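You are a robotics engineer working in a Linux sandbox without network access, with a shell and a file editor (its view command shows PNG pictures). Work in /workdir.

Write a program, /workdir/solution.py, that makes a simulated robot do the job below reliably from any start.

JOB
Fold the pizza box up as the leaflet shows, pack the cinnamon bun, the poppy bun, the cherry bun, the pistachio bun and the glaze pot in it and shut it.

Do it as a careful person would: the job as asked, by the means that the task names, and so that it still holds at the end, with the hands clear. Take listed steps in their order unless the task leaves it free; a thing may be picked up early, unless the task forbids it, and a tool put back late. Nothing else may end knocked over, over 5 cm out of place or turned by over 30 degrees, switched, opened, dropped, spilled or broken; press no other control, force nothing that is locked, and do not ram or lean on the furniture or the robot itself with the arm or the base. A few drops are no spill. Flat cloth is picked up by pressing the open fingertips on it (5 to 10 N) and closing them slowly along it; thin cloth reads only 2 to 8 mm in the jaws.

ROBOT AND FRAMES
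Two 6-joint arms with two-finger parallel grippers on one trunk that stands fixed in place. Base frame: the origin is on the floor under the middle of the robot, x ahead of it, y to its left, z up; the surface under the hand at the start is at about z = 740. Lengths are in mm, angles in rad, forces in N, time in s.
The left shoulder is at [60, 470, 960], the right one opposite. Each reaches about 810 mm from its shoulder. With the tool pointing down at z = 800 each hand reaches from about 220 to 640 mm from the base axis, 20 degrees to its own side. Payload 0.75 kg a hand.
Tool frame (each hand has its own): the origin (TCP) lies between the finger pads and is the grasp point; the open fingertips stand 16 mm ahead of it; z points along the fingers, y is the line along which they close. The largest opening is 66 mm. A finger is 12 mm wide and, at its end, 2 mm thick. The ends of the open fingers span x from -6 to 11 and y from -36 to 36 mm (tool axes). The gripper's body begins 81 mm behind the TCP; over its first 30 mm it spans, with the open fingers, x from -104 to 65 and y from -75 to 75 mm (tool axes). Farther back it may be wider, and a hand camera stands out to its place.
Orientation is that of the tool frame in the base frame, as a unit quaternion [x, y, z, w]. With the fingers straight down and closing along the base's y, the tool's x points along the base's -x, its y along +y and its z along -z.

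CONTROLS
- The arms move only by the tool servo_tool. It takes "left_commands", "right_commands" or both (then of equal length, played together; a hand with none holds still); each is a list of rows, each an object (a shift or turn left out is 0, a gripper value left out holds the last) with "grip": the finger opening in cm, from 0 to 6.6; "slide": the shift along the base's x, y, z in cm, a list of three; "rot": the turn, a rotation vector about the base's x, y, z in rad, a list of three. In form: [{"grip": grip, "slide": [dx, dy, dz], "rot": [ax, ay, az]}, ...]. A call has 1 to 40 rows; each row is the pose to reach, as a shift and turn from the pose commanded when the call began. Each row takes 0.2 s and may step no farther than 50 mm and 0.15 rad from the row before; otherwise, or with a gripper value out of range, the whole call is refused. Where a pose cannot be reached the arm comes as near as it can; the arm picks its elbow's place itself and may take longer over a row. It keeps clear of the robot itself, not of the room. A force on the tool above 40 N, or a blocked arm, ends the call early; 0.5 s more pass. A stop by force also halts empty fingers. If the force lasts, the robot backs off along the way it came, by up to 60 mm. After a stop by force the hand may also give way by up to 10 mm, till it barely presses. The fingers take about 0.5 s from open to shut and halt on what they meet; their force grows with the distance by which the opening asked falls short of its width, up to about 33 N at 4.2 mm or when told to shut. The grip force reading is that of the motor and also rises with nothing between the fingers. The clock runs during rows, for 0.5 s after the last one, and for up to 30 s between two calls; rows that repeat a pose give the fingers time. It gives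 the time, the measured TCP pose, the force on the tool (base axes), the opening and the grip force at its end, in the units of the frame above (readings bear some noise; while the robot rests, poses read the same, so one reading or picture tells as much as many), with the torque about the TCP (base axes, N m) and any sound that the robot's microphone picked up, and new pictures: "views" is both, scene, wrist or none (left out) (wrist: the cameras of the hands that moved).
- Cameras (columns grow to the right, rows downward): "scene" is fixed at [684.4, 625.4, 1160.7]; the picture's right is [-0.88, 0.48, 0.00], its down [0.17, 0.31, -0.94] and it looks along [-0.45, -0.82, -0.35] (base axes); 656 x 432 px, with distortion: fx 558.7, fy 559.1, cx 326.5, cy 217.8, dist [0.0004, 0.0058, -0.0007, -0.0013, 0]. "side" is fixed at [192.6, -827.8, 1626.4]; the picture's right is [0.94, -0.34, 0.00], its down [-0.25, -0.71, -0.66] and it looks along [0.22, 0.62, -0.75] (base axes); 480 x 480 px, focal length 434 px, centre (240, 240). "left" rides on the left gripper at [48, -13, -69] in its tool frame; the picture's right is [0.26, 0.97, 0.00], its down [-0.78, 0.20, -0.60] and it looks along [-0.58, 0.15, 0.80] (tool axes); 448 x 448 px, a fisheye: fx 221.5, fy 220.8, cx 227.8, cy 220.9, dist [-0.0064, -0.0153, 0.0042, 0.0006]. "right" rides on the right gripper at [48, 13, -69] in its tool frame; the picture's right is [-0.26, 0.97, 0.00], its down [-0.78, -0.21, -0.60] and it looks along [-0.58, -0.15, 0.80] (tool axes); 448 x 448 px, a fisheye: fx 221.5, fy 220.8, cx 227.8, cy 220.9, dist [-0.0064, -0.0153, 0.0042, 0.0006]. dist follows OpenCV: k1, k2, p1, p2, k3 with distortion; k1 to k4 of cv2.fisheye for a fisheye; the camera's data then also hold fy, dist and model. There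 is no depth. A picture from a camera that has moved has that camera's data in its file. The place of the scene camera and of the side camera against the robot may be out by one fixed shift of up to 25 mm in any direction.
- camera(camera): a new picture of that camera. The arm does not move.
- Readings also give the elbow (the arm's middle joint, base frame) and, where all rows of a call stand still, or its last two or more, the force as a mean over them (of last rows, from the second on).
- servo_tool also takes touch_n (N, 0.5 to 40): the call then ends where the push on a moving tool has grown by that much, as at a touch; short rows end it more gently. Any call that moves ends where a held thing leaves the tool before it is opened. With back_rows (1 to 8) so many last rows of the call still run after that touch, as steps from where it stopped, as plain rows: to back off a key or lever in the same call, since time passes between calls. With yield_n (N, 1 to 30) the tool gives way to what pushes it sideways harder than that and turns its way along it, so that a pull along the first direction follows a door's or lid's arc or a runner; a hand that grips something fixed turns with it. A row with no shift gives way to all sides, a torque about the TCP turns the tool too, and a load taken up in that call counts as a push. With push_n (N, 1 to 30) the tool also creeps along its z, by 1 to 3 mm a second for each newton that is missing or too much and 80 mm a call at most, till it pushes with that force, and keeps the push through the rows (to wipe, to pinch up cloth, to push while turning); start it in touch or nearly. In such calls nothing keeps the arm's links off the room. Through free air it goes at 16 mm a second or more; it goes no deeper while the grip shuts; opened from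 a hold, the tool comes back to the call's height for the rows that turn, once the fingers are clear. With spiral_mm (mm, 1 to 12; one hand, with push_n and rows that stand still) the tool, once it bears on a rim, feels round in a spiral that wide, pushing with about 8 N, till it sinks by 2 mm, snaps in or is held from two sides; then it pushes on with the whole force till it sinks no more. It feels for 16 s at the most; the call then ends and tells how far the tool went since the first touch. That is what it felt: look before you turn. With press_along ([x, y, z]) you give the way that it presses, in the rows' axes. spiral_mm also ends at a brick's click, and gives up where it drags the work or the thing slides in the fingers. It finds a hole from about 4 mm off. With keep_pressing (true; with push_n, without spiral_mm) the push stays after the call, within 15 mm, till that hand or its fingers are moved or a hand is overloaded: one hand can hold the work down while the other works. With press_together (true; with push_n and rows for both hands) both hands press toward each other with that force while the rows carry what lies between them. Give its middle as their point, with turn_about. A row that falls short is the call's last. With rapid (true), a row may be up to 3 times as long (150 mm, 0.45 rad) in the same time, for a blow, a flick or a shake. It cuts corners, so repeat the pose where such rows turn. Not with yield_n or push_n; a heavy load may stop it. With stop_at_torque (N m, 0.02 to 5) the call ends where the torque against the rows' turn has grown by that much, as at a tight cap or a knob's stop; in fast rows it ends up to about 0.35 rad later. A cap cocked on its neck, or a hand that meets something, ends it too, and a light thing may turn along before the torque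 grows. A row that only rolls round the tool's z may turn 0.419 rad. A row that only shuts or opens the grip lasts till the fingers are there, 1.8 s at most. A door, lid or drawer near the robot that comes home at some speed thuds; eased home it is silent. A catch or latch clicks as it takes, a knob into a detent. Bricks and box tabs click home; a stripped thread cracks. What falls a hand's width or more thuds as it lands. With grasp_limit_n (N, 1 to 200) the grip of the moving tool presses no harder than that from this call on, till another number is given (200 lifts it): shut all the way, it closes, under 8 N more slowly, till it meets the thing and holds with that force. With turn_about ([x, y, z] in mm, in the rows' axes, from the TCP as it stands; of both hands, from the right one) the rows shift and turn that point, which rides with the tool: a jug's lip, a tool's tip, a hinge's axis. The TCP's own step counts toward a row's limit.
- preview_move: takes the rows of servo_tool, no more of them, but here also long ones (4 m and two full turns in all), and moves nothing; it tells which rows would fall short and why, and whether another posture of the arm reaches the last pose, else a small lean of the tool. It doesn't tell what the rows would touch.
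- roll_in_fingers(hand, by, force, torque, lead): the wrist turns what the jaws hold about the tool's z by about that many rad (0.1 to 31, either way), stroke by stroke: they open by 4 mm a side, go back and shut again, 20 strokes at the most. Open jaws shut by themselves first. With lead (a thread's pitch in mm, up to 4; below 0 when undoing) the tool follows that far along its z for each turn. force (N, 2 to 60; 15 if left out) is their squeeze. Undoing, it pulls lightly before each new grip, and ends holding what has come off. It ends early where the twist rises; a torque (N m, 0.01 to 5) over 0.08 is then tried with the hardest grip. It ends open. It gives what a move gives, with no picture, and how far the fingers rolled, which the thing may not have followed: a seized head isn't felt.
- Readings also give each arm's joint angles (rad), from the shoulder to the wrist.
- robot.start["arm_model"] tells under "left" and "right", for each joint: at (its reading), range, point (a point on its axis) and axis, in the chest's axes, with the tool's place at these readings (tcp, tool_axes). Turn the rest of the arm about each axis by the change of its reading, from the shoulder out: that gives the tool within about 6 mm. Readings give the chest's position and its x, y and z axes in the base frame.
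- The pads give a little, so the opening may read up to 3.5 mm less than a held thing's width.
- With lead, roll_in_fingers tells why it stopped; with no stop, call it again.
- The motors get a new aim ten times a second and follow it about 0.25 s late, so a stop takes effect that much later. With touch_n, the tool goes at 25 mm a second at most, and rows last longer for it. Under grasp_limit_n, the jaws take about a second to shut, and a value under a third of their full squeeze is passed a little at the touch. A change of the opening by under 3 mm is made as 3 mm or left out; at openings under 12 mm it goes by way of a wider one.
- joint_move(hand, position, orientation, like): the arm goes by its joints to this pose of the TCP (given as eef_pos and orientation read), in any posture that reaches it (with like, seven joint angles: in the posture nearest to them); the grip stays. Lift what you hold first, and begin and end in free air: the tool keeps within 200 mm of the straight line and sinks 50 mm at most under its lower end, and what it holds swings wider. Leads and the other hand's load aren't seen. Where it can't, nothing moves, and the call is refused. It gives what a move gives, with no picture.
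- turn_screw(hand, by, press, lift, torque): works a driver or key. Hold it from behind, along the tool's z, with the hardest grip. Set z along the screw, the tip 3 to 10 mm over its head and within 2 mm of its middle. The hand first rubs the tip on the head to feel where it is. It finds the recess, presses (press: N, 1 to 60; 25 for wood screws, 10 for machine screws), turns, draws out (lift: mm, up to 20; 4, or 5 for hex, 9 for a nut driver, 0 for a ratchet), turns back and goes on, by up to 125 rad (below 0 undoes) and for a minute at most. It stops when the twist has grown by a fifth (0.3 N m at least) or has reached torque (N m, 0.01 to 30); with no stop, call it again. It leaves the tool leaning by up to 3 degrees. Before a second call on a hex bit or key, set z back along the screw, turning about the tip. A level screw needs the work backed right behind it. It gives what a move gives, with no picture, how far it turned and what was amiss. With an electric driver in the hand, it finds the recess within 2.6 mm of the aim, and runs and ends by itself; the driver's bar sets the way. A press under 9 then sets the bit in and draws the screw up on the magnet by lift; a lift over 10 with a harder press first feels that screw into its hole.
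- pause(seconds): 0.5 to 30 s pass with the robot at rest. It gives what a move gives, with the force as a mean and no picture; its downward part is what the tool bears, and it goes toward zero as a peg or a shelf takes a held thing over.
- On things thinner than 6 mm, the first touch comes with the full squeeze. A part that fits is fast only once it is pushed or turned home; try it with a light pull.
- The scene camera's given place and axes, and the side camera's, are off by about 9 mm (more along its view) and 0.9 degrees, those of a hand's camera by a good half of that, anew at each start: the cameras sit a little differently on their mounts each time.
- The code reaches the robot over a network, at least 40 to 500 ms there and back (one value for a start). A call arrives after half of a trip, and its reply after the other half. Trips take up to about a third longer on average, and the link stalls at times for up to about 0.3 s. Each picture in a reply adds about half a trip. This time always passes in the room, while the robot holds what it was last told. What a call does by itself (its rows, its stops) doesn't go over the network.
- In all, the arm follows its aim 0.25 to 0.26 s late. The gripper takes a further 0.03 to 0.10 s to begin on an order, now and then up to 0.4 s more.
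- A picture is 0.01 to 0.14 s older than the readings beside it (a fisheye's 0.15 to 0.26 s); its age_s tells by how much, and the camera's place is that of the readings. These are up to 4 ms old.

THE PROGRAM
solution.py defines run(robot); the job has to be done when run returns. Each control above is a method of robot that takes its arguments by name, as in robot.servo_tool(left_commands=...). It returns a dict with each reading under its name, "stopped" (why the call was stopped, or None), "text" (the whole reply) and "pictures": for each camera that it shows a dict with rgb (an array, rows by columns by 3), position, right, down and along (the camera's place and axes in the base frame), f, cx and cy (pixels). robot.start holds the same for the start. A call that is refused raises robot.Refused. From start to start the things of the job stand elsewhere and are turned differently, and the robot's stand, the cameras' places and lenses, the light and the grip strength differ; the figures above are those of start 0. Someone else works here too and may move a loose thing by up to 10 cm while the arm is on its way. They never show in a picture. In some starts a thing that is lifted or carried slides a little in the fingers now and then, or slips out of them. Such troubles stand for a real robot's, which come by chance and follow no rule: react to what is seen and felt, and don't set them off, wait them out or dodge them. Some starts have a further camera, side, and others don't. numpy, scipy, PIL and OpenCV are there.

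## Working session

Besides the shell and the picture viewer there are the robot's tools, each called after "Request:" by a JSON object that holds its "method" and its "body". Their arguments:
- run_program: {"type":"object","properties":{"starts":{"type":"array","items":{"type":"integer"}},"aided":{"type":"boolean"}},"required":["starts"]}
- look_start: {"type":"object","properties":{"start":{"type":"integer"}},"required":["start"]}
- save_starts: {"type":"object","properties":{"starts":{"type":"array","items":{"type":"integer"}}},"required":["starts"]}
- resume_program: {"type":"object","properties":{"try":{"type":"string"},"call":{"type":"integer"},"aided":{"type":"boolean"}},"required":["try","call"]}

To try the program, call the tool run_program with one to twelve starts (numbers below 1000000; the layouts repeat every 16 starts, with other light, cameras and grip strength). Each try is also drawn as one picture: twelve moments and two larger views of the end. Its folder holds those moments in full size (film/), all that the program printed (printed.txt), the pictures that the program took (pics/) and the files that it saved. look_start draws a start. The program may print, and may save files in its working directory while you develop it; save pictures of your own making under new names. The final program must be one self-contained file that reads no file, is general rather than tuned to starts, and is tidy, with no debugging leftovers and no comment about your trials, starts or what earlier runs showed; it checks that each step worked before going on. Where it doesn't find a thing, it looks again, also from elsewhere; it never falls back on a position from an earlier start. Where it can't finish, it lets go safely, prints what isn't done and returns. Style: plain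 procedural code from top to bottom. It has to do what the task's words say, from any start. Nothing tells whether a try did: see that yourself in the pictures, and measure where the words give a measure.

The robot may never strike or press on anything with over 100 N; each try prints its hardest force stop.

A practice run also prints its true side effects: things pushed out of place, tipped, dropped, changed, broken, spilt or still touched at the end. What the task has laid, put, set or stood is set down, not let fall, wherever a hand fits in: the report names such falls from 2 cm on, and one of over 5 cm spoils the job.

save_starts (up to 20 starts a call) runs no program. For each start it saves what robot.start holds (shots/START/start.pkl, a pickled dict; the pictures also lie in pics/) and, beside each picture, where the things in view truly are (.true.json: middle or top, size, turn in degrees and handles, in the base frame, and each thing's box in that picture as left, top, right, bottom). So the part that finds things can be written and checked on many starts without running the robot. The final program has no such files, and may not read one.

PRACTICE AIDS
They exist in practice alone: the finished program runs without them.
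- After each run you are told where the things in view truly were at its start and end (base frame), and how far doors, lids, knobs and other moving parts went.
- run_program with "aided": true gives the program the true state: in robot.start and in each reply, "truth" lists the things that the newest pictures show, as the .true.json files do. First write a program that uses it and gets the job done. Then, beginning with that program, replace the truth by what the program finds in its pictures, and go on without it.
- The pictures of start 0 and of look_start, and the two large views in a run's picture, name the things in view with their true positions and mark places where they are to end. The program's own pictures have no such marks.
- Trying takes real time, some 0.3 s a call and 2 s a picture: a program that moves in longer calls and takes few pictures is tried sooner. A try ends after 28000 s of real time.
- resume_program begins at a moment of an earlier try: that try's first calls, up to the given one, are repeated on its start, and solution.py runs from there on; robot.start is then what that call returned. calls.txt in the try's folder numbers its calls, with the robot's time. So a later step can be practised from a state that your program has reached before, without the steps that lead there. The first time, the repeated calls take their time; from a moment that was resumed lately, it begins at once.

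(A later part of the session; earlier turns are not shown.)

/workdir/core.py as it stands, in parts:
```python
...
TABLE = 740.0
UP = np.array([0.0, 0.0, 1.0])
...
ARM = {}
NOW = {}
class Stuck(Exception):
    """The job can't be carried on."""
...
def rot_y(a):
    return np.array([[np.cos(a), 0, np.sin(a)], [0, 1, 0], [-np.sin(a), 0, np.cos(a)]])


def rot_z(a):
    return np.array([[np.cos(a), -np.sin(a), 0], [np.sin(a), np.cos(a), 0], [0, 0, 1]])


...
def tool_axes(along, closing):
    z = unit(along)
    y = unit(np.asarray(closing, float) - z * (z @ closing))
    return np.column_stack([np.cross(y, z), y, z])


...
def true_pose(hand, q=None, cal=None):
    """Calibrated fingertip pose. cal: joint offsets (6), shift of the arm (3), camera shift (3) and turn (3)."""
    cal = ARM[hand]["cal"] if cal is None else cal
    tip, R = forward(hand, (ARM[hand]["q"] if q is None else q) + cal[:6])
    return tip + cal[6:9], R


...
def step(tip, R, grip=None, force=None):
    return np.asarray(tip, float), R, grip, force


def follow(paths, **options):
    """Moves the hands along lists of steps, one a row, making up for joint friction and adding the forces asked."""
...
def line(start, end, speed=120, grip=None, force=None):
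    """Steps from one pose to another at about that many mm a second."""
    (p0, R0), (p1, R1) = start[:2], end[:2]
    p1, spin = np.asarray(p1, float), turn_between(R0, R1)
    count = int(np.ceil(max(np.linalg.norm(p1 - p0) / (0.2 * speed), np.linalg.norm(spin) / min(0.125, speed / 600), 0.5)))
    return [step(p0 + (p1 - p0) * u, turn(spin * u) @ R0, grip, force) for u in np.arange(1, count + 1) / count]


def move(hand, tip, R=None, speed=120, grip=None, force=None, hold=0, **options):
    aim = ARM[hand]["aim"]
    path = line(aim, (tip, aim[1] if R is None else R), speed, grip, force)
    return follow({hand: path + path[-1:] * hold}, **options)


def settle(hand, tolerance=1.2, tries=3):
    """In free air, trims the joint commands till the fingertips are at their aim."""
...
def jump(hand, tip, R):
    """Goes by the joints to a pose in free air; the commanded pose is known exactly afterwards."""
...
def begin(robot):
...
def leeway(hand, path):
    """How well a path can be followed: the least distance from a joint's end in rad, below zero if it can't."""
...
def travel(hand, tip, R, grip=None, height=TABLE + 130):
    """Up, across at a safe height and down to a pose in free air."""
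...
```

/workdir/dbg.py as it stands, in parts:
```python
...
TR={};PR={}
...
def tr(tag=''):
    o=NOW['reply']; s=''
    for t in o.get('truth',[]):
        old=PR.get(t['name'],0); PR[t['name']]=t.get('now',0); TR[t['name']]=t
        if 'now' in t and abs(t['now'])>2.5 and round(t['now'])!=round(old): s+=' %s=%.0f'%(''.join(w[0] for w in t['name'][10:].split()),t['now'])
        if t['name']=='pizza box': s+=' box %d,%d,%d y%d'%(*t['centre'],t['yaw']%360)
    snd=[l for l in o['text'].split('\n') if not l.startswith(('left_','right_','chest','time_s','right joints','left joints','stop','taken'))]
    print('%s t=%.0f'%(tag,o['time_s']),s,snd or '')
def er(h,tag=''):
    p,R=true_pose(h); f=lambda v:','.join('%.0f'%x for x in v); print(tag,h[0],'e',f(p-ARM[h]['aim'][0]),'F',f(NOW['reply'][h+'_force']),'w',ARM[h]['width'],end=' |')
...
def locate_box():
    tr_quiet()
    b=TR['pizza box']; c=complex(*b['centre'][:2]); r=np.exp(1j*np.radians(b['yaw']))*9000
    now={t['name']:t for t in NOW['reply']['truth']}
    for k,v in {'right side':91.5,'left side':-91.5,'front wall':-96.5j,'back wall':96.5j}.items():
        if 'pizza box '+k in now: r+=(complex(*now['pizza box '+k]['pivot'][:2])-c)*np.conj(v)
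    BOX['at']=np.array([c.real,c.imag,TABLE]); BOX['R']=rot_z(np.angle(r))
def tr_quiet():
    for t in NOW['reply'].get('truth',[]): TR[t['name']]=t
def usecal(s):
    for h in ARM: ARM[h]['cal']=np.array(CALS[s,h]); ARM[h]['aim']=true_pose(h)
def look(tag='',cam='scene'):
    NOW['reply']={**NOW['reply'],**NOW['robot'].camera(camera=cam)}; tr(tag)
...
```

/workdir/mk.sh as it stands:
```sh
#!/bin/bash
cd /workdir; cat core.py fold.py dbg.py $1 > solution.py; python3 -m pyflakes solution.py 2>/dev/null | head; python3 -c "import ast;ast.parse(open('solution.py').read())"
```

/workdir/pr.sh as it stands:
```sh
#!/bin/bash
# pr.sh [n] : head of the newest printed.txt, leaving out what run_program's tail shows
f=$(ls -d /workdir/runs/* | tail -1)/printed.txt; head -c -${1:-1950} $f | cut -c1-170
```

View /workdir/tmp/a.png

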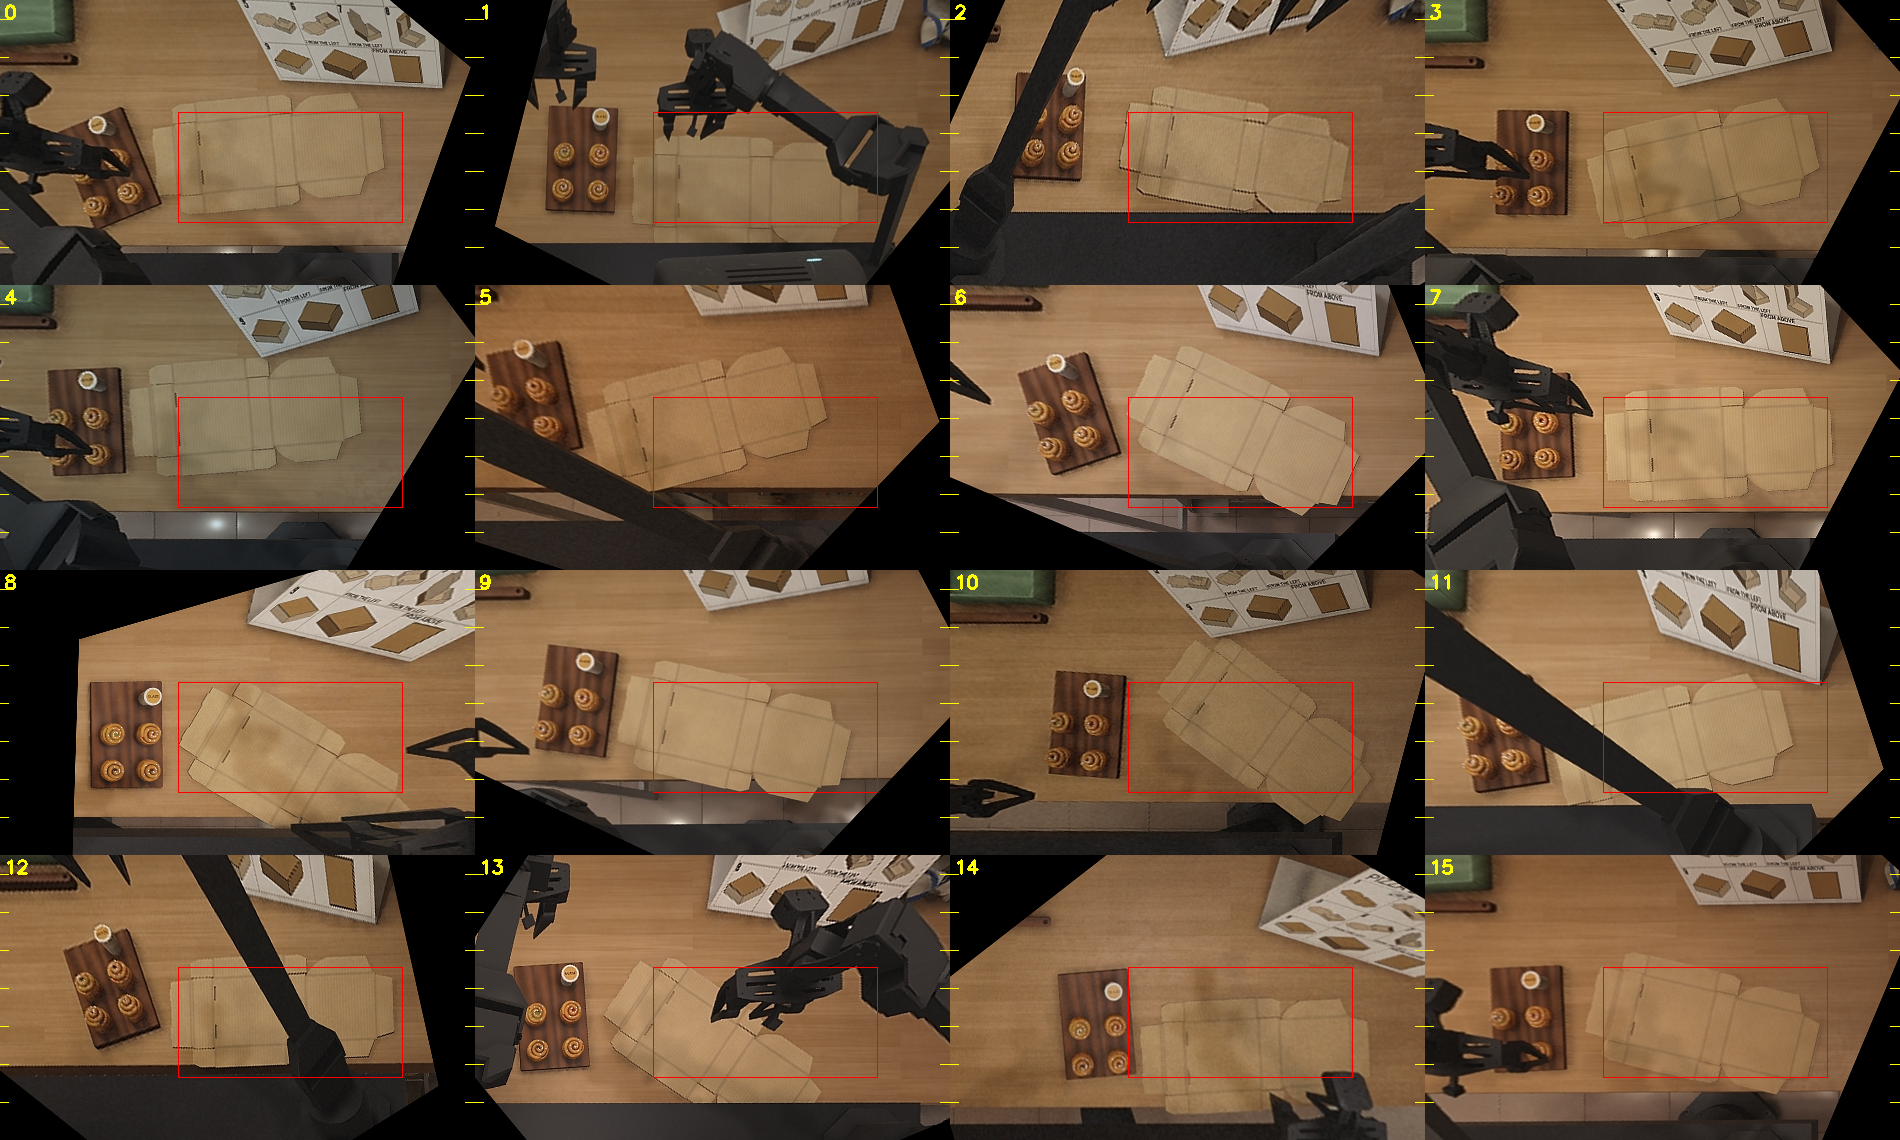

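```bash
cd /workdir && cp fold.py tmp/fold_old.py && cat > fold.py <<'EOF'


BOX = {"at": np.zeros(3), "yaw": 0.0}
ANGLE = {}
CARD = 3.0
OPEN = 66.0
LEVEL = -0.045
# Flaps that are raised off the table: the middle of the crease, the way the flap points, its width, and the places
# along the crease where a hand may take it.
FLAPS = {"right side": ((91.5, 0), (1, 0), 53.0, (0, -40, 40)), "left side": ((-91.5, 0), (-1, 0), 53.0, (0, -40, 40)),
         "right wing": ((87, 258), (1, 0), 44.5, (0, -25, 25)), "left wing": ((-87, 258), (-1, 0), 44.5, (0, -25, 25)),
         "flap": ((0, 333.4), (0, 1), 44.3, (0, -35, 35)), "inner wall": ((0, -153), (0, -1), 53.0, (0,)),
         "front wall": ((0, -96.5), (0, -1), 59.0, (0,))}


def on_box(x, y, z=0.0):
    return BOX["at"] + rot_z(BOX["yaw"]) @ [x, y, z]


def box_way(x, y, z=0.0):
    return rot_z(BOX["yaw"]) @ [x, y, z]


def kept_angle(folded):
    """What a crease keeps of the angle to which it was folded."""
    return max(0.0, 0.59 * (folded - np.radians(13)))


def finger_at(point, R, offset, grip=None, force=None):
    """The step that puts the jaws' lowest corner, offset mm along their closing line, at a point."""
    return step(point - R @ [3.5 - 5 * np.tanh(12 * R[2, 0]), offset, 0], R, grip, force)


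def flap_step(hold, tilt, u, z, offset, grip=None, press=0.0):
    """The hand tilts inward over a flap's crease. The point of the jaws that lies offset mm inward of their middle
    is u mm outside the crease and z mm over the table."""
    name, flip, lean, along = hold
    (x, y), (dx, dy) = FLAPS[name][:2]
    out = box_way(dx, dy)
    R = tool_axes(np.sin(tilt) * out - np.cos(tilt) * UP, flip * out) @ rot_y(lean)
    return finger_at(on_box(x + along * dy, y + along * dx, z) + u * out, R, -flip * offset, grip, -press * UP)


BITE_POSES = [(LEVEL, -10, 70, 33), (LEVEL, -8, 3, 33), (0.3, -8, 3, 30), (0.58, -8, 3, 30), (0.84, -8, 3, 28)]
PINCH_POSES = [(0, 6, 65, 0), (0, 12, 4, 0), (0, 0, 25, 0), (0.35, -9, 24, 0), (0.65, -15, 21, 0), (0.95, -20, 15, 0)]


def flap_hold(name, poses):
    """The best way for the right hand to go through these poses at a flap, and its leeway."""
    rated = []
    for lean in (0, -0.17, 0.17, -0.35, 0.35):
        for along in FLAPS[name][3]:
            for flip in (1, -1):
                hold = (name, flip, lean, along)
                room = leeway("right", [flap_step(hold, *pose) for pose in poses])
                rated.append((min(room, 0.12) - 0.15 * abs(lean) - abs(along) / 2000, room, hold))
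    return max(rated)[:0:-1]


def come_down(pose, grip, clear=20):
    """Brings the right hand to just over a pose, trims it there and lowers it."""
    travel("right", pose[0] + clear * UP, pose[1], grip, TABLE + 110)
    settle("right")
    return move("right", pose[0], speed=50)


def bite(name):
    """One finger stands on the card inside the crease, the other grips the flap's edge and lifts it as the hand tilts;
    then it lets the flap spring back."""
    size, angle = FLAPS[name][2], max(ANGLE[name], 0)
    hold = flap_hold(name, BITE_POSES)[0]
    reach = size * np.cos(angle) + 2 * np.sin(angle)
    inset = min(8.0, OPEN - 4 - reach)
    width, top = reach + inset - 1, np.radians(48 if angle > 0.06 or name == "front wall" else 24)
    wide = width + 5
    come_down(flap_step(hold, LEVEL, -inset, CARD, wide / 2), wide, 15 + size * np.sin(angle))
    fine = follow({"right": [flap_step(hold, LEVEL, -inset, CARD, wide / 2, press=13)] * 2
                   + [flap_step(hold, LEVEL, -inset, CARD, width / 2, width - 5, 13)] * 4}, grasp_limit_n=10)
    er("right", "closed %.1f" % width)
    tilts = [LEVEL]
    if fine:
        inside = np.clip(ARM["right"]["width"] + 1 - reach, 1, inset)
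        tilts = np.linspace(LEVEL, top, int(top / 0.08) + 1)[1:]
        rise = np.minimum(np.sin(angle) + (3 + inside * np.sin(tilts)) / size, 0.8)
        widths = size * np.sqrt(1 - rise ** 2) + inside * np.cos(tilts)
        widths += np.linspace(ARM["right"]["width"] - widths[0], -3 * top, len(tilts))
        fine = follow({"right": [flap_step(hold, t, -inset, CARD, w / 2, w - 6 - 5 * t, 13) for t, w in zip(tilts, widths)]})
        er("right", "top %.1f" % widths[-1]); tr()
    if fine:
        follow({"right": [flap_step(hold, t, -inset, CARD, OPEN / 2, OPEN, 8) for t in [top] * 2 + list(tilts[-2::-1][::2]) + [LEVEL]]})
    else:
        move("right", ARM["right"]["aim"][0], grip=OPEN, hold=2)
    move("right", ARM["right"]["aim"][0] + 70 * UP)


def pinch_over(name, top):
    """Stands a half raised flap upright between the fingers and bends it inward by the angle top."""
    arm, size, angle = ARM["right"], FLAPS[name][2], ANGLE[name]
    hold = flap_hold(name, PINCH_POSES)[0]
    span = size * np.cos(angle) + 2 * np.sin(angle)
    middle, rise = span / 2 - 6, min(size * (1 - np.sin(angle)) + 2, 22)
    come_down(flap_step(hold, 0, span / 2 - 2, CARD + 1, 0), min(span + 16, OPEN), 15 + size * np.sin(angle))
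    follow({"right": [flap_step(hold, 0, middle, CARD + 1, 0, 0, 8)] * 4
            + [flap_step(hold, 0, middle * np.sqrt(1 - u), CARD + 1 + rise * u, 0, 0, 6) for u in np.linspace(0, 1, 10)[1:]]}, grasp_limit_n=25)
    er("right", "risen"); tr()
    radius = true_pose("right")[0][2] - TABLE - 1.5

    def pinched(t, grip=None, press=3):
        return flap_step(hold, t, -radius * np.sin(t), 1.5 + radius * np.cos(t), 0, grip, press)
    rest = kept_angle(top + np.pi / 2 - (0.23 if name == "inner wall" else 0)) - np.pi / 2
    if 0.8 < arm["width"] < 4:
        follow({"right": [pinched(0)] + [pinched(t) for t in np.arange(0, top, 0.1)] + [pinched(top)] * 2}, grasp_limit_n=200)
        er("right", "over"); tr()
        follow({"right": [pinched(t) for t in np.arange(top, rest, -0.12)] + [pinched(rest)] + [pinched(rest, 30, 0)] * 3})
    else:
        move("right", arm["aim"][0], grip=OPEN, hold=3)
    move("right", arm["aim"][0] + 55 * UP)


def iron(name):
    """One finger stands on the card well inside a standing flap; the other presses the flap down as the jaws close."""
    arm, size, angle = ARM["right"], FLAPS[name][2], ANGLE[name]
    first, last = np.radians(32), np.radians(50)
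    edge = np.array([size * np.cos(angle) + 1.5, size * np.sin(angle) - 1.5])
    inset = min(size - 10, (OPEN - 4 - edge @ [np.cos(first), np.sin(first)]) / np.cos(first))
    edge[0] += inset
    hold = flap_hold(name, [(first, -inset - 25, 45, 33), (first, -inset, CARD, 33), (last, -inset, CARD, 15), (last, -inset, CARD, 5)])[0]
    tip, R = flap_step(hold, first, -inset, CARD, OPEN / 2)[:2]
    travel("right", tip - (edge @ [-np.sin(first), np.cos(first)] + 15) * R[:, 2], R, OPEN, TABLE + 110)
    settle("right")
    path = line(arm["aim"], (tip, R), 60) + [flap_step(hold, first, -inset, CARD, OPEN / 2, press=12)] * 2
    for w in np.arange(OPEN, 9, -3.5):
        u = np.clip((edge @ [np.cos(first), np.sin(first)] - w) / 25, 0, 1)
        path.append(flap_step(hold, first + (last - first) * u, -inset, CARD, w / 2, w - 2, 12 + 6 * u))
    follow({"right": path}, grasp_limit_n=200)
    er("right", "ironing"); tr()
    follow({"right": [flap_step(hold, last - 0.44 * w / OPEN, -inset, CARD, w / 2, w, 8) for w in np.arange(12, OPEN + 1, 9)]})
    move("right", arm["aim"][0] + 65 * UP)


def raise_flap(name, least, top=np.radians(48)):
    """Works at a flap, by the means that suits its angle, till it keeps at least that angle."""
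    for _ in range(9):
        look_at(name)
        if ANGLE[name] > least:
            return
        if ANGLE[name] < np.radians(32) or name == "front wall":
            bite(name)
        elif ANGLE[name] < np.radians(62):
            pinch_over(name, top)
        else:
            iron(name)
    raise Stuck("the %s does not stay up" % name)


def ear_step(corner, flip, swing, width, z=CARD, press=0.0):
    """One finger stands on the floor inside a corner; the other is swung round it, from outside the side wall inward."""
    sx, sy = corner
    way = box_way(sx * np.cos(swing), sy * np.sin(swing))
    R = tool_axes(np.sin(0.06) * way - np.cos(0.06) * UP, flip * way)
    return finger_at(on_box(68 * sx, 66 * sy, z), R, -flip * width / 2, width, -press * UP)


EAR_SWEEP = [(np.radians(a), np.interp(a, (27, 50, 70, 90, 115, 135), (66, 64, 54, 41, 22, 5))) for a in range(27, 136, 6)]


def ear_hold(corner):
    return max((leeway("right", [ear_step(corner, flip, *EAR_SWEEP[0], 75)] + [ear_step(corner, flip, *s) for s in EAR_SWEEP[::3]]), flip)
               for flip in (1, -1))[::-1]


def fold_ear(corner):
    arm = ARM["right"]
    flip, room = ear_hold(corner)
    travel("right", *ear_step(corner, flip, *EAR_SWEEP[0], 75)[:2], OPEN, TABLE + 90)
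    settle("right")
    follow({"right": line(arm["aim"], ear_step(corner, flip, *EAR_SWEEP[0]), 70) + [ear_step(corner, flip, *EAR_SWEEP[0], press=14)] * 2})
    follow({"right": [ear_step(corner, flip, *s, press=16) for s in EAR_SWEEP]}, grasp_limit_n=200)
    er("right", "ear %.2f" % room); tr()
    back = [(np.radians(a), w) for a, w in ((128, 16), (121, 26), (114, 36), (107, 46), (100, 54), (93, 62))]
    follow({"right": [ear_step(corner, flip, *s, press=10) for s in back]})
    move("right", arm["aim"][0] + 75 * UP)


def drag_box(at, yaw):
    """Presses both fingertips on the box's floor and slides it over the table to a new place."""
    old, old_yaw = BOX["at"].copy(), BOX["yaw"]
    swing = (yaw - old_yaw + np.pi) % (2 * np.pi) - np.pi
    count = int(max(np.linalg.norm(at - old) / 12, abs(swing) / 0.04)) + 1

    def plan(flip, lean, spot):
        path = []
        for u in np.arange(count + 1) / count:
            Rb = rot_z(old_yaw + swing * u)
            R = tool_axes(-UP, Rb @ flip) @ rot_y(lean)
            path.append(finger_at(old + (at - old) * u + Rb @ [0, spot, CARD], R, 0, OPEN, -10 * UP))
        return min(leeway("right", path[::3] + path[-1:]), 0.12) - 0.15 * abs(lean) - spot / 2000, path
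    path = max((plan(flip, lean, spot) for flip in ([1, 0, 0], [-1, 0, 0], [0, 1, 0], [0, -1, 0])
                for lean in (0, -0.3, 0.3) for spot in (0, 50)), key=lambda rated: rated[0])[1]
    come_down(path[0], OPEN)
    follow({"right": path[:1] * 2 + path + path[-1:]})
    er("right", "dragged")
    move("right", path[-1][0] + 70 * UP)
EOF
python3 - <<'EOF'
import re
s=open('/workdir/dbg.py').read()
s=s.replace("BOX['at']=np.array([c.real,c.imag,TABLE]); BOX['R']=rot_z(np.angle(r))","BOX['at']=np.array([c.real,c.imag,TABLE]); BOX['yaw']=np.angle(r)%(2*np.pi)\n    for k,t in TR.items():\n        if 'now' in t: ANGLE[k[10:]]=np.radians(t['now'])\n    ANGLE['inner wall']=np.radians(TR['pizza box inner wall']['now']+TR['pizza box wall top']['now'])")
s+='''
def look_at(name):
    if 'pizza box '+name not in [t['name'] for t in NOW['reply']['truth']] or NOW.get('cam')!='scene':
        NOW['reply']={**NOW['reply'],**NOW['robot'].camera(camera='scene')}; NOW['cam']='scene'
        if 'pizza box '+name not in [t['name'] for t in NOW['reply']['truth']]:
            NOW['reply']={**NOW['reply'],**NOW['robot'].camera(camera='right')}; NOW['cam']='right'
    tr(name); locate_box()
def slow(paths,n=2,**k):
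    c=max(len(p) for p in paths.values())
    for i in range(0,c,n):
        ok=follow({h:p[i:i+n] or p[-1:] for h,p in paths.items()},**k)
        for h in paths: er(h,str(i))
        tr()
def resync():
    for h in ARM: jump(h,*true_pose(h))
'''
open('/workdir/dbg.py','w').write(s)
EOF
cat > tmp/grid.py <<'EOF'
exec(open('core.py').read()+open('fold.py').read())
for h in ('left','right'): ARM[h]={'cal':np.zeros(15)}
def rate(x,y,yaw):
    BOX['at']=np.array([x,y,TABLE]); BOX['yaw']=np.radians(yaw)
    r={}
    for n in FLAPS:
        for t,P in (('b',BITE_POSES),('p',PINCH_POSES)):
            h,room=flap_hold(n,P); r[t+''.join(w[0] for w in n.split())+'%d'%round(abs(h[2])*57)]=room
    for c in ((1,-1),(1,1),(-1,1),(-1,-1)): r[str(c)]=ear_hold(c)[1]
    return r
for yaw in (170,180):
    print('yaw',yaw)
    for y in (-230,-260,-290,-320):
        s=''
        for x in (385,400,415,430):
            r=rate(x,y,yaw); k=sorted(r,key=r.get); s+=' | %5.2f %-7s %5.2f %-7s'%(r[k[0]],k[0].replace(' ',''),r[k[1]],k[1].replace(' ',''))
        print(y,s)
print({k:round(v,2) for k,v in rate(415,-260,180).items()})
EOF
time python3 tmp/grid.py
```

```text
yaw 170
-230  | -0.18 brw0    -0.09 prw10   | -0.13 brw0     0.03 prw0    |  0.06 brw20    0.09 biw0    |  0.07 biw10    0.11 prw0   
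-260  | -0.18 brw0    -0.09 prw10   | -0.13 brw0     0.03 prw0    |  0.06 brw20    0.15 prw10   |  0.11 prw0     0.12 plw10  
-290  | -0.18 brw0    -0.09 prw10   | -0.13 brw0     0.03 prw0    |  0.06 brw20    0.10 prw0    |  0.12 prw0     0.13 plw10  
-320  | -0.18 brw0    -0.09 prw10   | -0.13 brw0     0.03 prw0    |  0.06 brw20    0.12 prw0    |  0.12 brw10    0.12 pls0   
yaw 180
-230  |  0.08 brs0     0.11 prw0    |  0.11 plw10    0.12 brw10   |  0.11 plw10    0.14 bls0    |  0.10 brw0     0.12 prs0   
-260  |  0.08 brs0     0.11 brw10   |  0.12 pls0     0.14 plw10   |  0.11 pls0     0.12 plw10   |  0.12 brw0     0.13 plw10  
-290  |  0.08 brs0     0.11 pls0    |  0.13 blw10    0.13 pls0    |  0.11 brw0     0.12 pls0    |  0.12 brw0     0.13 blw10  
-320  |  0.08 brs0     0.11 brw10   |  0.12 brw0     0.13 brs0    |  0.12 brw0     0.14 blw10   |  0.14 blw10    0.14 brw0   
{'brs0': np.float64(0.24), 'prs0': np.float64(0.2), 'bls0': np.float64(0.16), 'pls0': np.float64(0.11), 'brw10': np.float64(0.18), 'prw0': np.float64(0.17), 'blw20': np.float64(0.28), 'plw10': np.float64(0.12), 'bf0': np.float64(0.38), 'pf0': np.float64(0.42), 'biw0': np.float64(0.26), 'piw0': np.float64(0.32), 'bfw0': np.float64(0.36), 'pfw0': np.float64(0.4), '(1, -1)': np.float64(0.37), '(1, 1)': np.float64(0.27), '(-1, 1)': np.float64(0.48), '(-1, -1)': np.float64(0.31)}
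real	0m5.051s
user	0m5.090s
sys	0m0.068s
```

```bash
cd /workdir && cat > tmp/r.py <<'EOF'
def run(robot):
    begin(robot); tr(); usecal(0); locate_box()
    drag_box(np.array([415,-270,TABLE]),np.radians(180))
    raise_flap('inner wall',np.radians(74),np.radians(55))
    raise_flap('right side',np.radians(62))
    raise_flap('left side',np.radians(62))
    for c,n in (((-1,-1),'left front ear'),((1,-1),'right front ear'),((1,1),'right back ear'),((-1,1),'left back ear')):
        look_at(n); fold_ear(c)
    raise_flap('front wall',np.radians(37))
    look('','side')
EOF
./mk.sh tmp/r.py
```

```text
(no output)
```

Request:
{"method": "run_program", "body": {"starts": [0], "aided": true}}

```text
start 0: the program crashed; ended at 141 s after 91 calls; force stops 0; side effects: none; picture: runs/019_start0/film.png
truly, at the start (base frame, mm): pizza box middle [431.0, -176.0, 741.0], turned -175.0 degrees; cinnamon bun middle [328.0, 72.0, 762.0]; pizza box inside top [431.0, -178.0, 743.0], turned -175.0 degrees; poppy bun middle [294.0, 155.0, 762.0]; cherry bun middle [412.0, 106.0, 762.0]; pistachio bun middle [377.0, 189.0, 762.0]; glaze pot middle [495.0, 140.0, 764.0], turned -68.0 degrees; pizza box right front ear middle [302.0, -65.0, 741.0], turned to -0.0 degrees (shut 90.0, open 0.0); pizza box right side middle [313.0, -187.0, 741.0], turned to 0.0 degrees (shut 90.0, open 0.0); pizza box front wall middle [419.0, -54.0, 741.0], turned to -0.0 degrees (shut 90.0, open 0.0); pizza box wall top middle [416.0, -24.0, 741.0], turned to -0.0 degrees (shut 90.0, open 0.0); pizza box inner wall middle [414.0, 5.0, 741.0], turned to 0.0 degrees (shut 90.0, open 0.0); dark serving board middle [394.0, 148.0, 745.0], turned -68.0 degrees; pizza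 box right back ear middle [325.0, -309.0, 741.0], turned to 0.0 degrees (shut 90.0, open 0.0); pizza box back wall middle [442.0, -299.0, 741.0], turned to -0.0 degrees (shut 90.0, open 0.0); pizza box left front ear middle [537.0, -43.0, 741.0], turned to -0.0 degrees (shut 90.0, open 0.0)
truly, at the end (base frame, mm): pizza box middle [422.0, -323.0, 742.0], turned -172.0 degrees; cinnamon bun middle [328.0, 72.0, 762.0]; pizza box inside top [423.0, -324.0, 743.0], turned -172.0 degrees; poppy bun middle [294.0, 155.0, 762.0]; cherry bun middle [412.0, 106.0, 762.0]; pistachio bun middle [377.0, 189.0, 762.0]; glaze pot middle [495.0, 140.0, 764.0], turned -68.0 degrees; pizza box inner wall middle [398.0, -143.0, 750.0], turned to 18.9 degrees (shut 90.0, open 0.0); pizza box wall top middle [401.0, -171.0, 742.0], turned to -0.2 degrees (shut 90.0, open 0.0); pizza box front wall middle [406.0, -200.0, 742.0], turned to -0.0 degrees (shut 90.0, open 0.0); pizza box left front ear middle [523.0, -185.0, 742.0], turned to 0.2 degrees (shut 90.0, open 0.0); pizza box right front ear middle [289.0, -217.0, 742.0], turned to 0.1 degrees (shut 90.0, open 0.0); pizza box left side middle [539.0, -306.0, 742.0], turned to 0.3 degrees (shut 90.0, open 0.0); pizza box right side middle [305.0, -339.0, 742.0], turned to 0.2 degrees (shut 90.0, open 0.0); dark serving board middle [394.0, 148.0, 745.0], turned -68.0 degrees; pizza box back wall middle [439.0, -445.0, 741.0], turned to 0.0 degrees (shut 90.0, open 0.0)
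truly, parts that move: pizza box right front ear turns from 90 (shut) to 0 (open) degrees: -0 at the start, -0 to 0.1 on the way, 0.1 at the end; pizza box right side turns from 90 (shut) to 0 (open) degrees: 0 at the start, 0 to 0.2 on the way, 0.2 at the end; pizza box front wall turns from 90 (shut) to 0 (open) degrees: -0 at the start, -0.1 to -0 on the way, -0 at the end; pizza box wall top turns from 90 (shut) to 0 (open) degrees: -0 at the start, -0.3 to 12.8 on the way, -0.2 at the end; pizza box inner wall turns from 90 (shut) to 0 (open) degrees: 0 at the start, 0 to 46.4 on the way, 18.9 at the end; pizza box right back ear turns from 90 (shut) to 0 (open) degrees: 0 at the start, 0 to 0.2 on the way, 0.2 at the end; pizza box back wall turns from 90 (shut) to 0 (open) degrees: -0 at the start, -0.1 to -0 on the way, 0 at the end; pizza box left front ear turns from 90 (shut) to 0 (open) degrees: -0 at the start, -0 to 0.2 on the way, 0.2 at the end
 t=0  box 431,-176,741 y185 
dragged r e -1,5,0 F 7,8,2 w 66.0 |inner wall t=13  box 420,-248,741 y185 
closed 60.0 r e -1,0,-1 F 7,9,6 w 58.3 |top 57.2 r e -1,1,0 F 8,9,4 w 53.7 | t=27  box 419,-253,742 y185 iw=15 wt=13 
inner wall t=31  box 419,-256,742 y185 
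closed 60.0 r e -1,0,-0 F 8,10,5 w 62.4 |top 58.6 r e -2,0,-1 F 7,7,5 w 51.1 | t=42  box 419,-258,742 y185 
inner wall t=46  box 420,-261,742 y185 
closed 60.0 r e 1,1,-0 F 5,8,5 w 59.5 |top 58.2 r e -1,-0,-1 F 9,8,4 w 52.2 | t=57  box 419,-265,742 y186 
inner wall t=61  box 418,-269,742 y185 
closed 60.0 r e 0,2,-0 F 2,4,3 w 56.9 |top 55.8 r e -2,2,0 F 8,10,4 w 53.5 | t=73  box 418,-274,741 y186 iw=16 wt=13 
inner wall t=76  box 419,-277,742 y186 
closed 60.0 r e 0,2,-0 F 10,12,4 w 59.7 |top 58.3 r e -1,0,-1 F 8,8,5 w 52.6 | t=85  box 419,-281,742 y186 
inner wall t=89  box 418,-285,742 y186 
closed 60.0 r e -1,0,-0 F 4,6,1 w 56.1 |top 55.0 r e -2,3,0 F 8,8,6 w 49.0 | t=97  box 419,-292,742 y187 iw=18 wt=11 
inner wall t=100  box 420,-297,742 y187 
closed 60.0 r e -1,2,0 F 1,6,4 w 60.8 |top 58.4 r e -2,1,-1 F 8,9,4 w 53.9 | t=108  box 420,-300,741 y187 iw=18 wt=12 
inner wall t=112  box 421,-304,742 y187 iw=3 
closed 60.0 r e -0,1,-0 F 4,6,2 w 58.6 |top 57.1 r e -1,2,-1 F 8,8,5 w 52.9 | t=120  box 421,-309,742 y188 iw=19 wt=12 
inner wall t=123  box 422,-314,742 y187 iw=4 
closed 60.0 r e -1,1,-1 F 2,3,3 w 59.2 |top 54.0 r e -2,3,-1 F 3,5,15 w 47.9 | t=136  box 422,-320,742 y188 iw=46 wt=8 
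Traceback (most recent call last):
  File "solution.py", line 531, in run
    raise_flap('inner wall',np.radians(74),np.radians(55))
    ~~~~~~~~~~^^^^^^^^^^^^^^^^^^^^^^^^^^^^^^^^^^^^^^^^^^^^
  File "solution.py", line 422, in raise_flap
    raise Stuck("the %s does not stay up" % name)
<run_path>.Stuck: the inner wall does not stay up
```

```bash
cd /workdir && ./pr.sh
```

```text
 t=0  box 431,-176,741 y185 
dragged r e -1,5,0 F 7,8,2 w 66.0 |inner wall t=1
```

```bash
cd /workdir && cat > tmp/r.py <<'EOF'
def bx():
    tr_quiet(); locate_box(); p=true_pose('right')[0]
    print('box %.1f %.1f y%.1f rel %.1f %.1f'%(BOX['at'][0],BOX['at'][1],np.degrees(BOX['yaw']),*(p-BOX['at'])[:2]),ARM['right']['side'].round().astype(int))
def run(robot):
    begin(robot); tr(); usecal(0); locate_box()
    for press,dy,dyaw in ((10,-60,0),(10,0,-12),(18,-40,10),(5,50,-8)):
        locate_box(); at,yaw=BOX['at'].copy(),BOX['yaw']
        def P(u): return finger_at(at+[0,dy*u,CARD],tool_axes(-UP,rot_z(yaw+np.radians(dyaw)*u)@[-1,0,0]),0,OPEN,-press*UP)
        come_down(P(0),OPEN); print('---',press,dy,dyaw)
        er('right'); bx()
        for us in ((0,0),(.12,.25),(.37,.5),(.62,.75,.87,1)):
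            follow({'right':[P(u) for u in us]}); er('right'); bx()
        move('right',ARM['right']['aim'][0]+40*UP); bx()
EOF
./mk.sh tmp/r.py
```

```text
(no output)
```

Request:
{"method": "run_program", "body": {"starts": [0], "aided": true}}

```text
start 0: the program ran to its end; ended at 45 s after 35 calls; force stops 0; side effects: none; picture: runs/020_start0/film.png
truly, at the start (base frame, mm): pizza box middle [431.0, -176.0, 741.0], turned -175.0 degrees; cinnamon bun middle [328.0, 72.0, 762.0]; pizza box inside top [431.0, -178.0, 743.0], turned -175.0 degrees; poppy bun middle [294.0, 155.0, 762.0]; cherry bun middle [412.0, 106.0, 762.0]; pistachio bun middle [377.0, 189.0, 762.0]; glaze pot middle [495.0, 140.0, 764.0], turned -68.0 degrees; pizza box right front ear middle [302.0, -65.0, 741.0], turned to -0.0 degrees (shut 90.0, open 0.0); pizza box right side middle [313.0, -187.0, 741.0], turned to 0.0 degrees (shut 90.0, open 0.0); pizza box front wall middle [419.0, -54.0, 741.0], turned to -0.0 degrees (shut 90.0, open 0.0); pizza box wall top middle [416.0, -24.0, 741.0], turned to -0.0 degrees (shut 90.0, open 0.0); pizza box inner wall middle [414.0, 5.0, 741.0], turned to 0.0 degrees (shut 90.0, open 0.0); dark serving board middle [394.0, 148.0, 745.0], turned -68.0 degrees; pizza box right back ear middle [325.0, -309.0, 741.0], turned to 0.0 degrees (shut 90.0, open 0.0); pizza box back wall middle [442.0, -299.0, 741.0], turned to -0.0 degrees (shut 90.0, open 0.0); pizza box left front ear middle [537.0, -43.0, 741.0], turned to -0.0 degrees (shut 90.0, open 0.0)
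truly, at the end (base frame, mm): pizza box middle [432.0, -213.0, 742.0], turned -174.0 degrees; cinnamon bun middle [328.0, 72.0, 762.0]; pizza box inside top [432.0, -214.0, 743.0], turned -174.0 degrees; poppy bun middle [294.0, 155.0, 762.0]; cherry bun middle [412.0, 106.0, 762.0]; pistachio bun middle [377.0, 189.0, 762.0]; glaze pot middle [495.0, 140.0, 764.0], turned -68.0 degrees; pizza box front wall middle [420.0, -90.0, 742.0], turned to 0.0 degrees (shut 90.0, open 0.0); pizza box right side middle [315.0, -224.0, 742.0], turned to 0.2 degrees (shut 90.0, open 0.0); pizza box left side middle [550.0, -201.0, 742.0], turned to 0.2 degrees (shut 90.0, open 0.0); pizza box back wall middle [445.0, -335.0, 741.0], turned to -0.0 degrees (shut 90.0, open 0.0); pizza box wall top middle [417.0, -60.0, 742.0], turned to 0.0 degrees (shut 90.0, open 0.0); pizza box right front ear middle [302.0, -103.0, 742.0], turned to -0.0 degrees (shut 90.0, open 0.0); pizza box left front ear middle [537.0, -79.0, 742.0], turned to 0.0 degrees (shut 90.0, open 0.0); pizza box inner wall middle [414.0, -31.0, 742.0], turned to -0.0 degrees (shut 90.0, open 0.0); pizza box right back ear middle [327.0, -346.0, 742.0], turned to 0.1 degrees (shut 90.0, open 0.0)
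truly, parts that move: pizza box right front ear turns from 90 (shut) to 0 (open) degrees: -0 at the start, -0 to -0 on the way, -0 at the end; pizza box right side turns from 90 (shut) to 0 (open) degrees: 0 at the start, 0 to 0.2 on the way, 0.2 at the end; pizza box front wall turns from 90 (shut) to 0 (open) degrees: -0 at the start, -0 to 0.2 on the way, 0 at the end; pizza box wall top turns from 90 (shut) to 0 (open) degrees: -0 at the start, -0 to -0 on the way, 0 at the end; pizza box inner wall turns from 90 (shut) to 0 (open) degrees: 0 at the start, 0 to 0 on the way, -0 at the end; pizza box right back ear turns from 90 (shut) to 0 (open) degrees: 0 at the start, 0 to 0.1 on the way, 0.1 at the end; pizza box back wall turns from 90 (shut) to 0 (open) degrees: -0 at the start, -0 to -0 on the way, -0 at the end; pizza box left front ear turns from 90 (shut) to 0 (open) degrees: -0 at the start, -0 to -0 on the way, 0 at the end
 t=0  box 431,-176,741 y185 
--- 10 -60 0
 r e 0,-0,-0 F -4,-4,6 w 65.8 |box 431.0 -176.0 y185.3 rel 0.5 -3.8 [ 1  1  1 -1 -1  1]
 r e -1,-0,-1 F 1,-0,18 w 65.8 |box 431.0 -176.0 y185.3 rel -0.4 -3.9 [ 1  1  1 -1 -1  1]
 r e -1,4,-0 F 8,10,2 w 66.0 |box 430.0 -186.0 y185.7 rel -0.1 -4.1 [-1 -1  1 -1 -1 -1]
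 r e -2,4,-0 F 7,9,3 w 66.0 |box 430.0 -197.0 y185.3 rel -0.4 -8.3 [-1 -1  1 -1 -1 -1]
 r e -2,4,-0 F 7,9,2 w 66.0 |box 430.0 -219.0 y185.7 rel -0.9 -16.6 [-1 -1  1 -1 -1 -1]
box 430.0 -220.0 y185.7 rel 2.8 -20.3 [-1 -1 -1 -1  1 -1]
--- 10 0 -12
 r e -1,1,-0 F 2,1,5 w 66.0 |box 430.0 -220.0 y185.7 rel -0.6 -2.6 [ 1  1  1 -1 -1  1]
 r e -1,0,-1 F -1,-2,16 w 65.8 |box 430.0 -220.0 y185.7 rel -0.6 -3.3 [ 1  1  1 -1 -1  1]
 r e -1,-1,-1 F -0,-2,15 w 66.0 |box 430.0 -220.0 y185.7 rel -0.3 -4.5 [ 1  1  1 -1 -1  1]
 r e -0,-2,-0 F 5,0,16 w 66.0 |box 430.0 -220.0 y185.7 rel -0.2 -5.8 [ 1  0  1 -1 -1  1]
 r e -0,-3,-0 F 0,-5,12 w 66.0 |box 430.0 -219.0 y185.3 rel -0.5 -7.9 [ 1  0  1 -1 -1  1]
box 430.0 -219.0 y185.3 rel 0.2 -4.3 [ 1 -1 -1 -1  1  1]
--- 18 -40 10
 r e -1,-0,-0 F -1,-2,7 w 66.0 |box 430.0 -219.0 y185.3 rel -0.5 -3.8 [ 1  1  1 -1 -1 -1]
 r e -1,-0,-0 F 1,-1,22 w 65.7 |box 430.0 -219.0 y185.3 rel -0.6 -3.6 [ 1  1  1 -1 -1 -1]
 r e -2,5,0 F 8,10,7 w 66.0 |box 429.0 -222.0 y185.9 rel -0.5 -5.5 [-1 -1  1 -1 -1 -1]
 r e -4,5,-1 F 8,10,7 w 65.8 |box 429.0 -232.0 y186.2 rel -2.0 -5.4 [-1 -1  1 -1 -1 -1]
 r e -3,6,0 F 7,9,8 w 66.0 |box 429.0 -251.0 y187.6 rel -1.4 -5.3 [-1 -1  1 -1 -1 -1]
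box 429.0 -253.0 y187.7 rel 2.0 -9.9 [-1 -1 -1 -1  1 -1]
--- 5 50 -8
 r e -0,-0,-0 F 2,0,6 w 66.0 |box 429.0 -253.0 y187.7 rel 0.1 -3.7 [ 1  1  1 -1 -1  1]
 r e -0,-0,-0 F 4,2,16 w 66.0 |box 429.0 -253.0 y187.7 rel 0.4 -3.5 [ 1  1  1 -1 -1  1]
 r e 2,-3,0 F -8,-9,10 w 66.0 |box 431.0 -245.0 y187.0 rel -0.1 -1.5 [ 1  1 -1 -1  1  1]
 r e 2,-4,-0 F -7,-9,11 w 66.0 |box 431.0 -235.0 y186.6 rel 0.1 -0.8 [ 1  1 -1 -1  1  1]
 r e 2,-4,0 F -8,-9,11 w 66.0 |box 432.0 -213.0 y185.8 rel -0.9 2.9 [ 1  1 -1 -1  1  1]
box 432.0 -213.0 y185.9 rel -1.1 7.6 [ 1 -1 -1 -1  1  1]
```

```bash
cd /workdir && ./pr.sh
```

```text
 t=0  box 431,-176,741 y185 
--- 10 -60 0
 r e 0,-0,-0 F -4,-4,6 w 65.8 |box 431.0 -176.0 y185.3 rel 0.5 -3.8 [ 1  1  1 -1 -1  1]
```

```bash
cd /workdir && python3 - <<'EOF'
s=open('fold.py').read()
s=s.replace('''np.radians(48 if angle > 0.06 or name == "front wall" else 24)''','''np.radians(54 if name == "inner wall" else 48)''')
s=s.replace("ANGLE[name] < np.radians(32)","ANGLE[name] < np.radians(30)")
s=s.replace("wide / 2, press=13)","wide / 2, press=15)").replace("width - 5, 13)","width - 5, 15)").replace("w - 6 - 5 * t, 13)","w - 6 - 5 * t, 15)")
i=s.index("def drag_box")
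s=s[:i]+'''def drag_box(at):
    """Presses the fingertips on the box's floor and draws it over the table to a new place."""
    old = BOX["at"].copy()
    count = int(np.linalg.norm(at - old) / 12) + 1

    def plan(closing, lean, spot):
        R = tool_axes(-UP, box_way(*closing)) @ rot_y(lean)
        path = [finger_at(old + (at - old) * u + box_way(0, spot, CARD), R, 0, 20, -18 * UP) for u in np.arange(count + 1) / count]
        return min(leeway("right", path[::3] + path[-1:]), 0.12) - 0.15 * abs(lean) - spot / 2000, path
    path = max((plan(closing, lean, spot) for closing in ((1, 0), (-1, 0), (0, 1), (0, -1))
                for lean in (0, -0.3, 0.3) for spot in (0, 50)), key=lambda rated: rated[0])[1]
    come_down(path[0], 20)
    follow({"right": path[:1] * 2 + path + path[-1:]})
    move("right", path[-1][0] + 70 * UP)


def slide_box(name, at, yaw):
    """Takes a standing flap between the fingers and slides the box over the table to a new place."""
    old, old_yaw, tilt = BOX["at"].copy(), BOX["yaw"], ANGLE[name] - np.pi / 2
    swing = (yaw - old_yaw + np.pi) % (2 * np.pi) - np.pi
    count = int(max(np.linalg.norm(at - old) / 14, abs(swing) / 0.04)) + 1

    def plan(hold):
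        path = []
        for u in np.arange(count + 1) / count:
            BOX["at"], BOX["yaw"] = old + (at - old) * u, old_yaw + swing * u
            path.append(flap_step(hold, tilt, -28 * np.sin(tilt), 28 * np.cos(tilt), 0, 0))
        return min(leeway("right", path[::3] + path[-1:]), 0.12) - 0.15 * abs(hold[2]), path
    path = max((plan((name, flip, lean, along)) for lean in (0, -0.3, 0.3) for along in FLAPS[name][3] for flip in (1, -1)),
               key=lambda rated: rated[0])[1]
    tip, R = path[0][:2]
    travel("right", tip - 45 * R[:, 2], R, 40, TABLE + 110)
    move("right", tip, speed=70)
    follow({"right": [path[0]] * 4 + path + path[-1:]}, grasp_limit_n=200)
    move("right", path[-1][0], grip=30, hold=2)
    move("right", path[-1][0] - 50 * path[-1][1][:, 2])
'''
open('fold.py','w').write(s)
EOF
cat > tmp/r.py <<'EOF'
def run(robot):
    begin(robot); tr(); usecal(0); locate_box()
    drag_box(np.array([415,-270,TABLE]))
    raise_flap('inner wall',np.radians(74),np.radians(55))
    slide_box('inner wall',np.array([415,-270,TABLE]),np.pi)
    raise_flap('right side',np.radians(62))
    raise_flap('left side',np.radians(62))
    for c,n in (((-1,-1),'left front ear'),((1,-1),'right front ear'),((1,1),'right back ear'),((-1,1),'left back ear')):
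        look_at(n); fold_ear(c)
    raise_flap('front wall',np.radians(37))
    look('','side')
EOF
./mk.sh tmp/r.py
```

```text
(no output)
```

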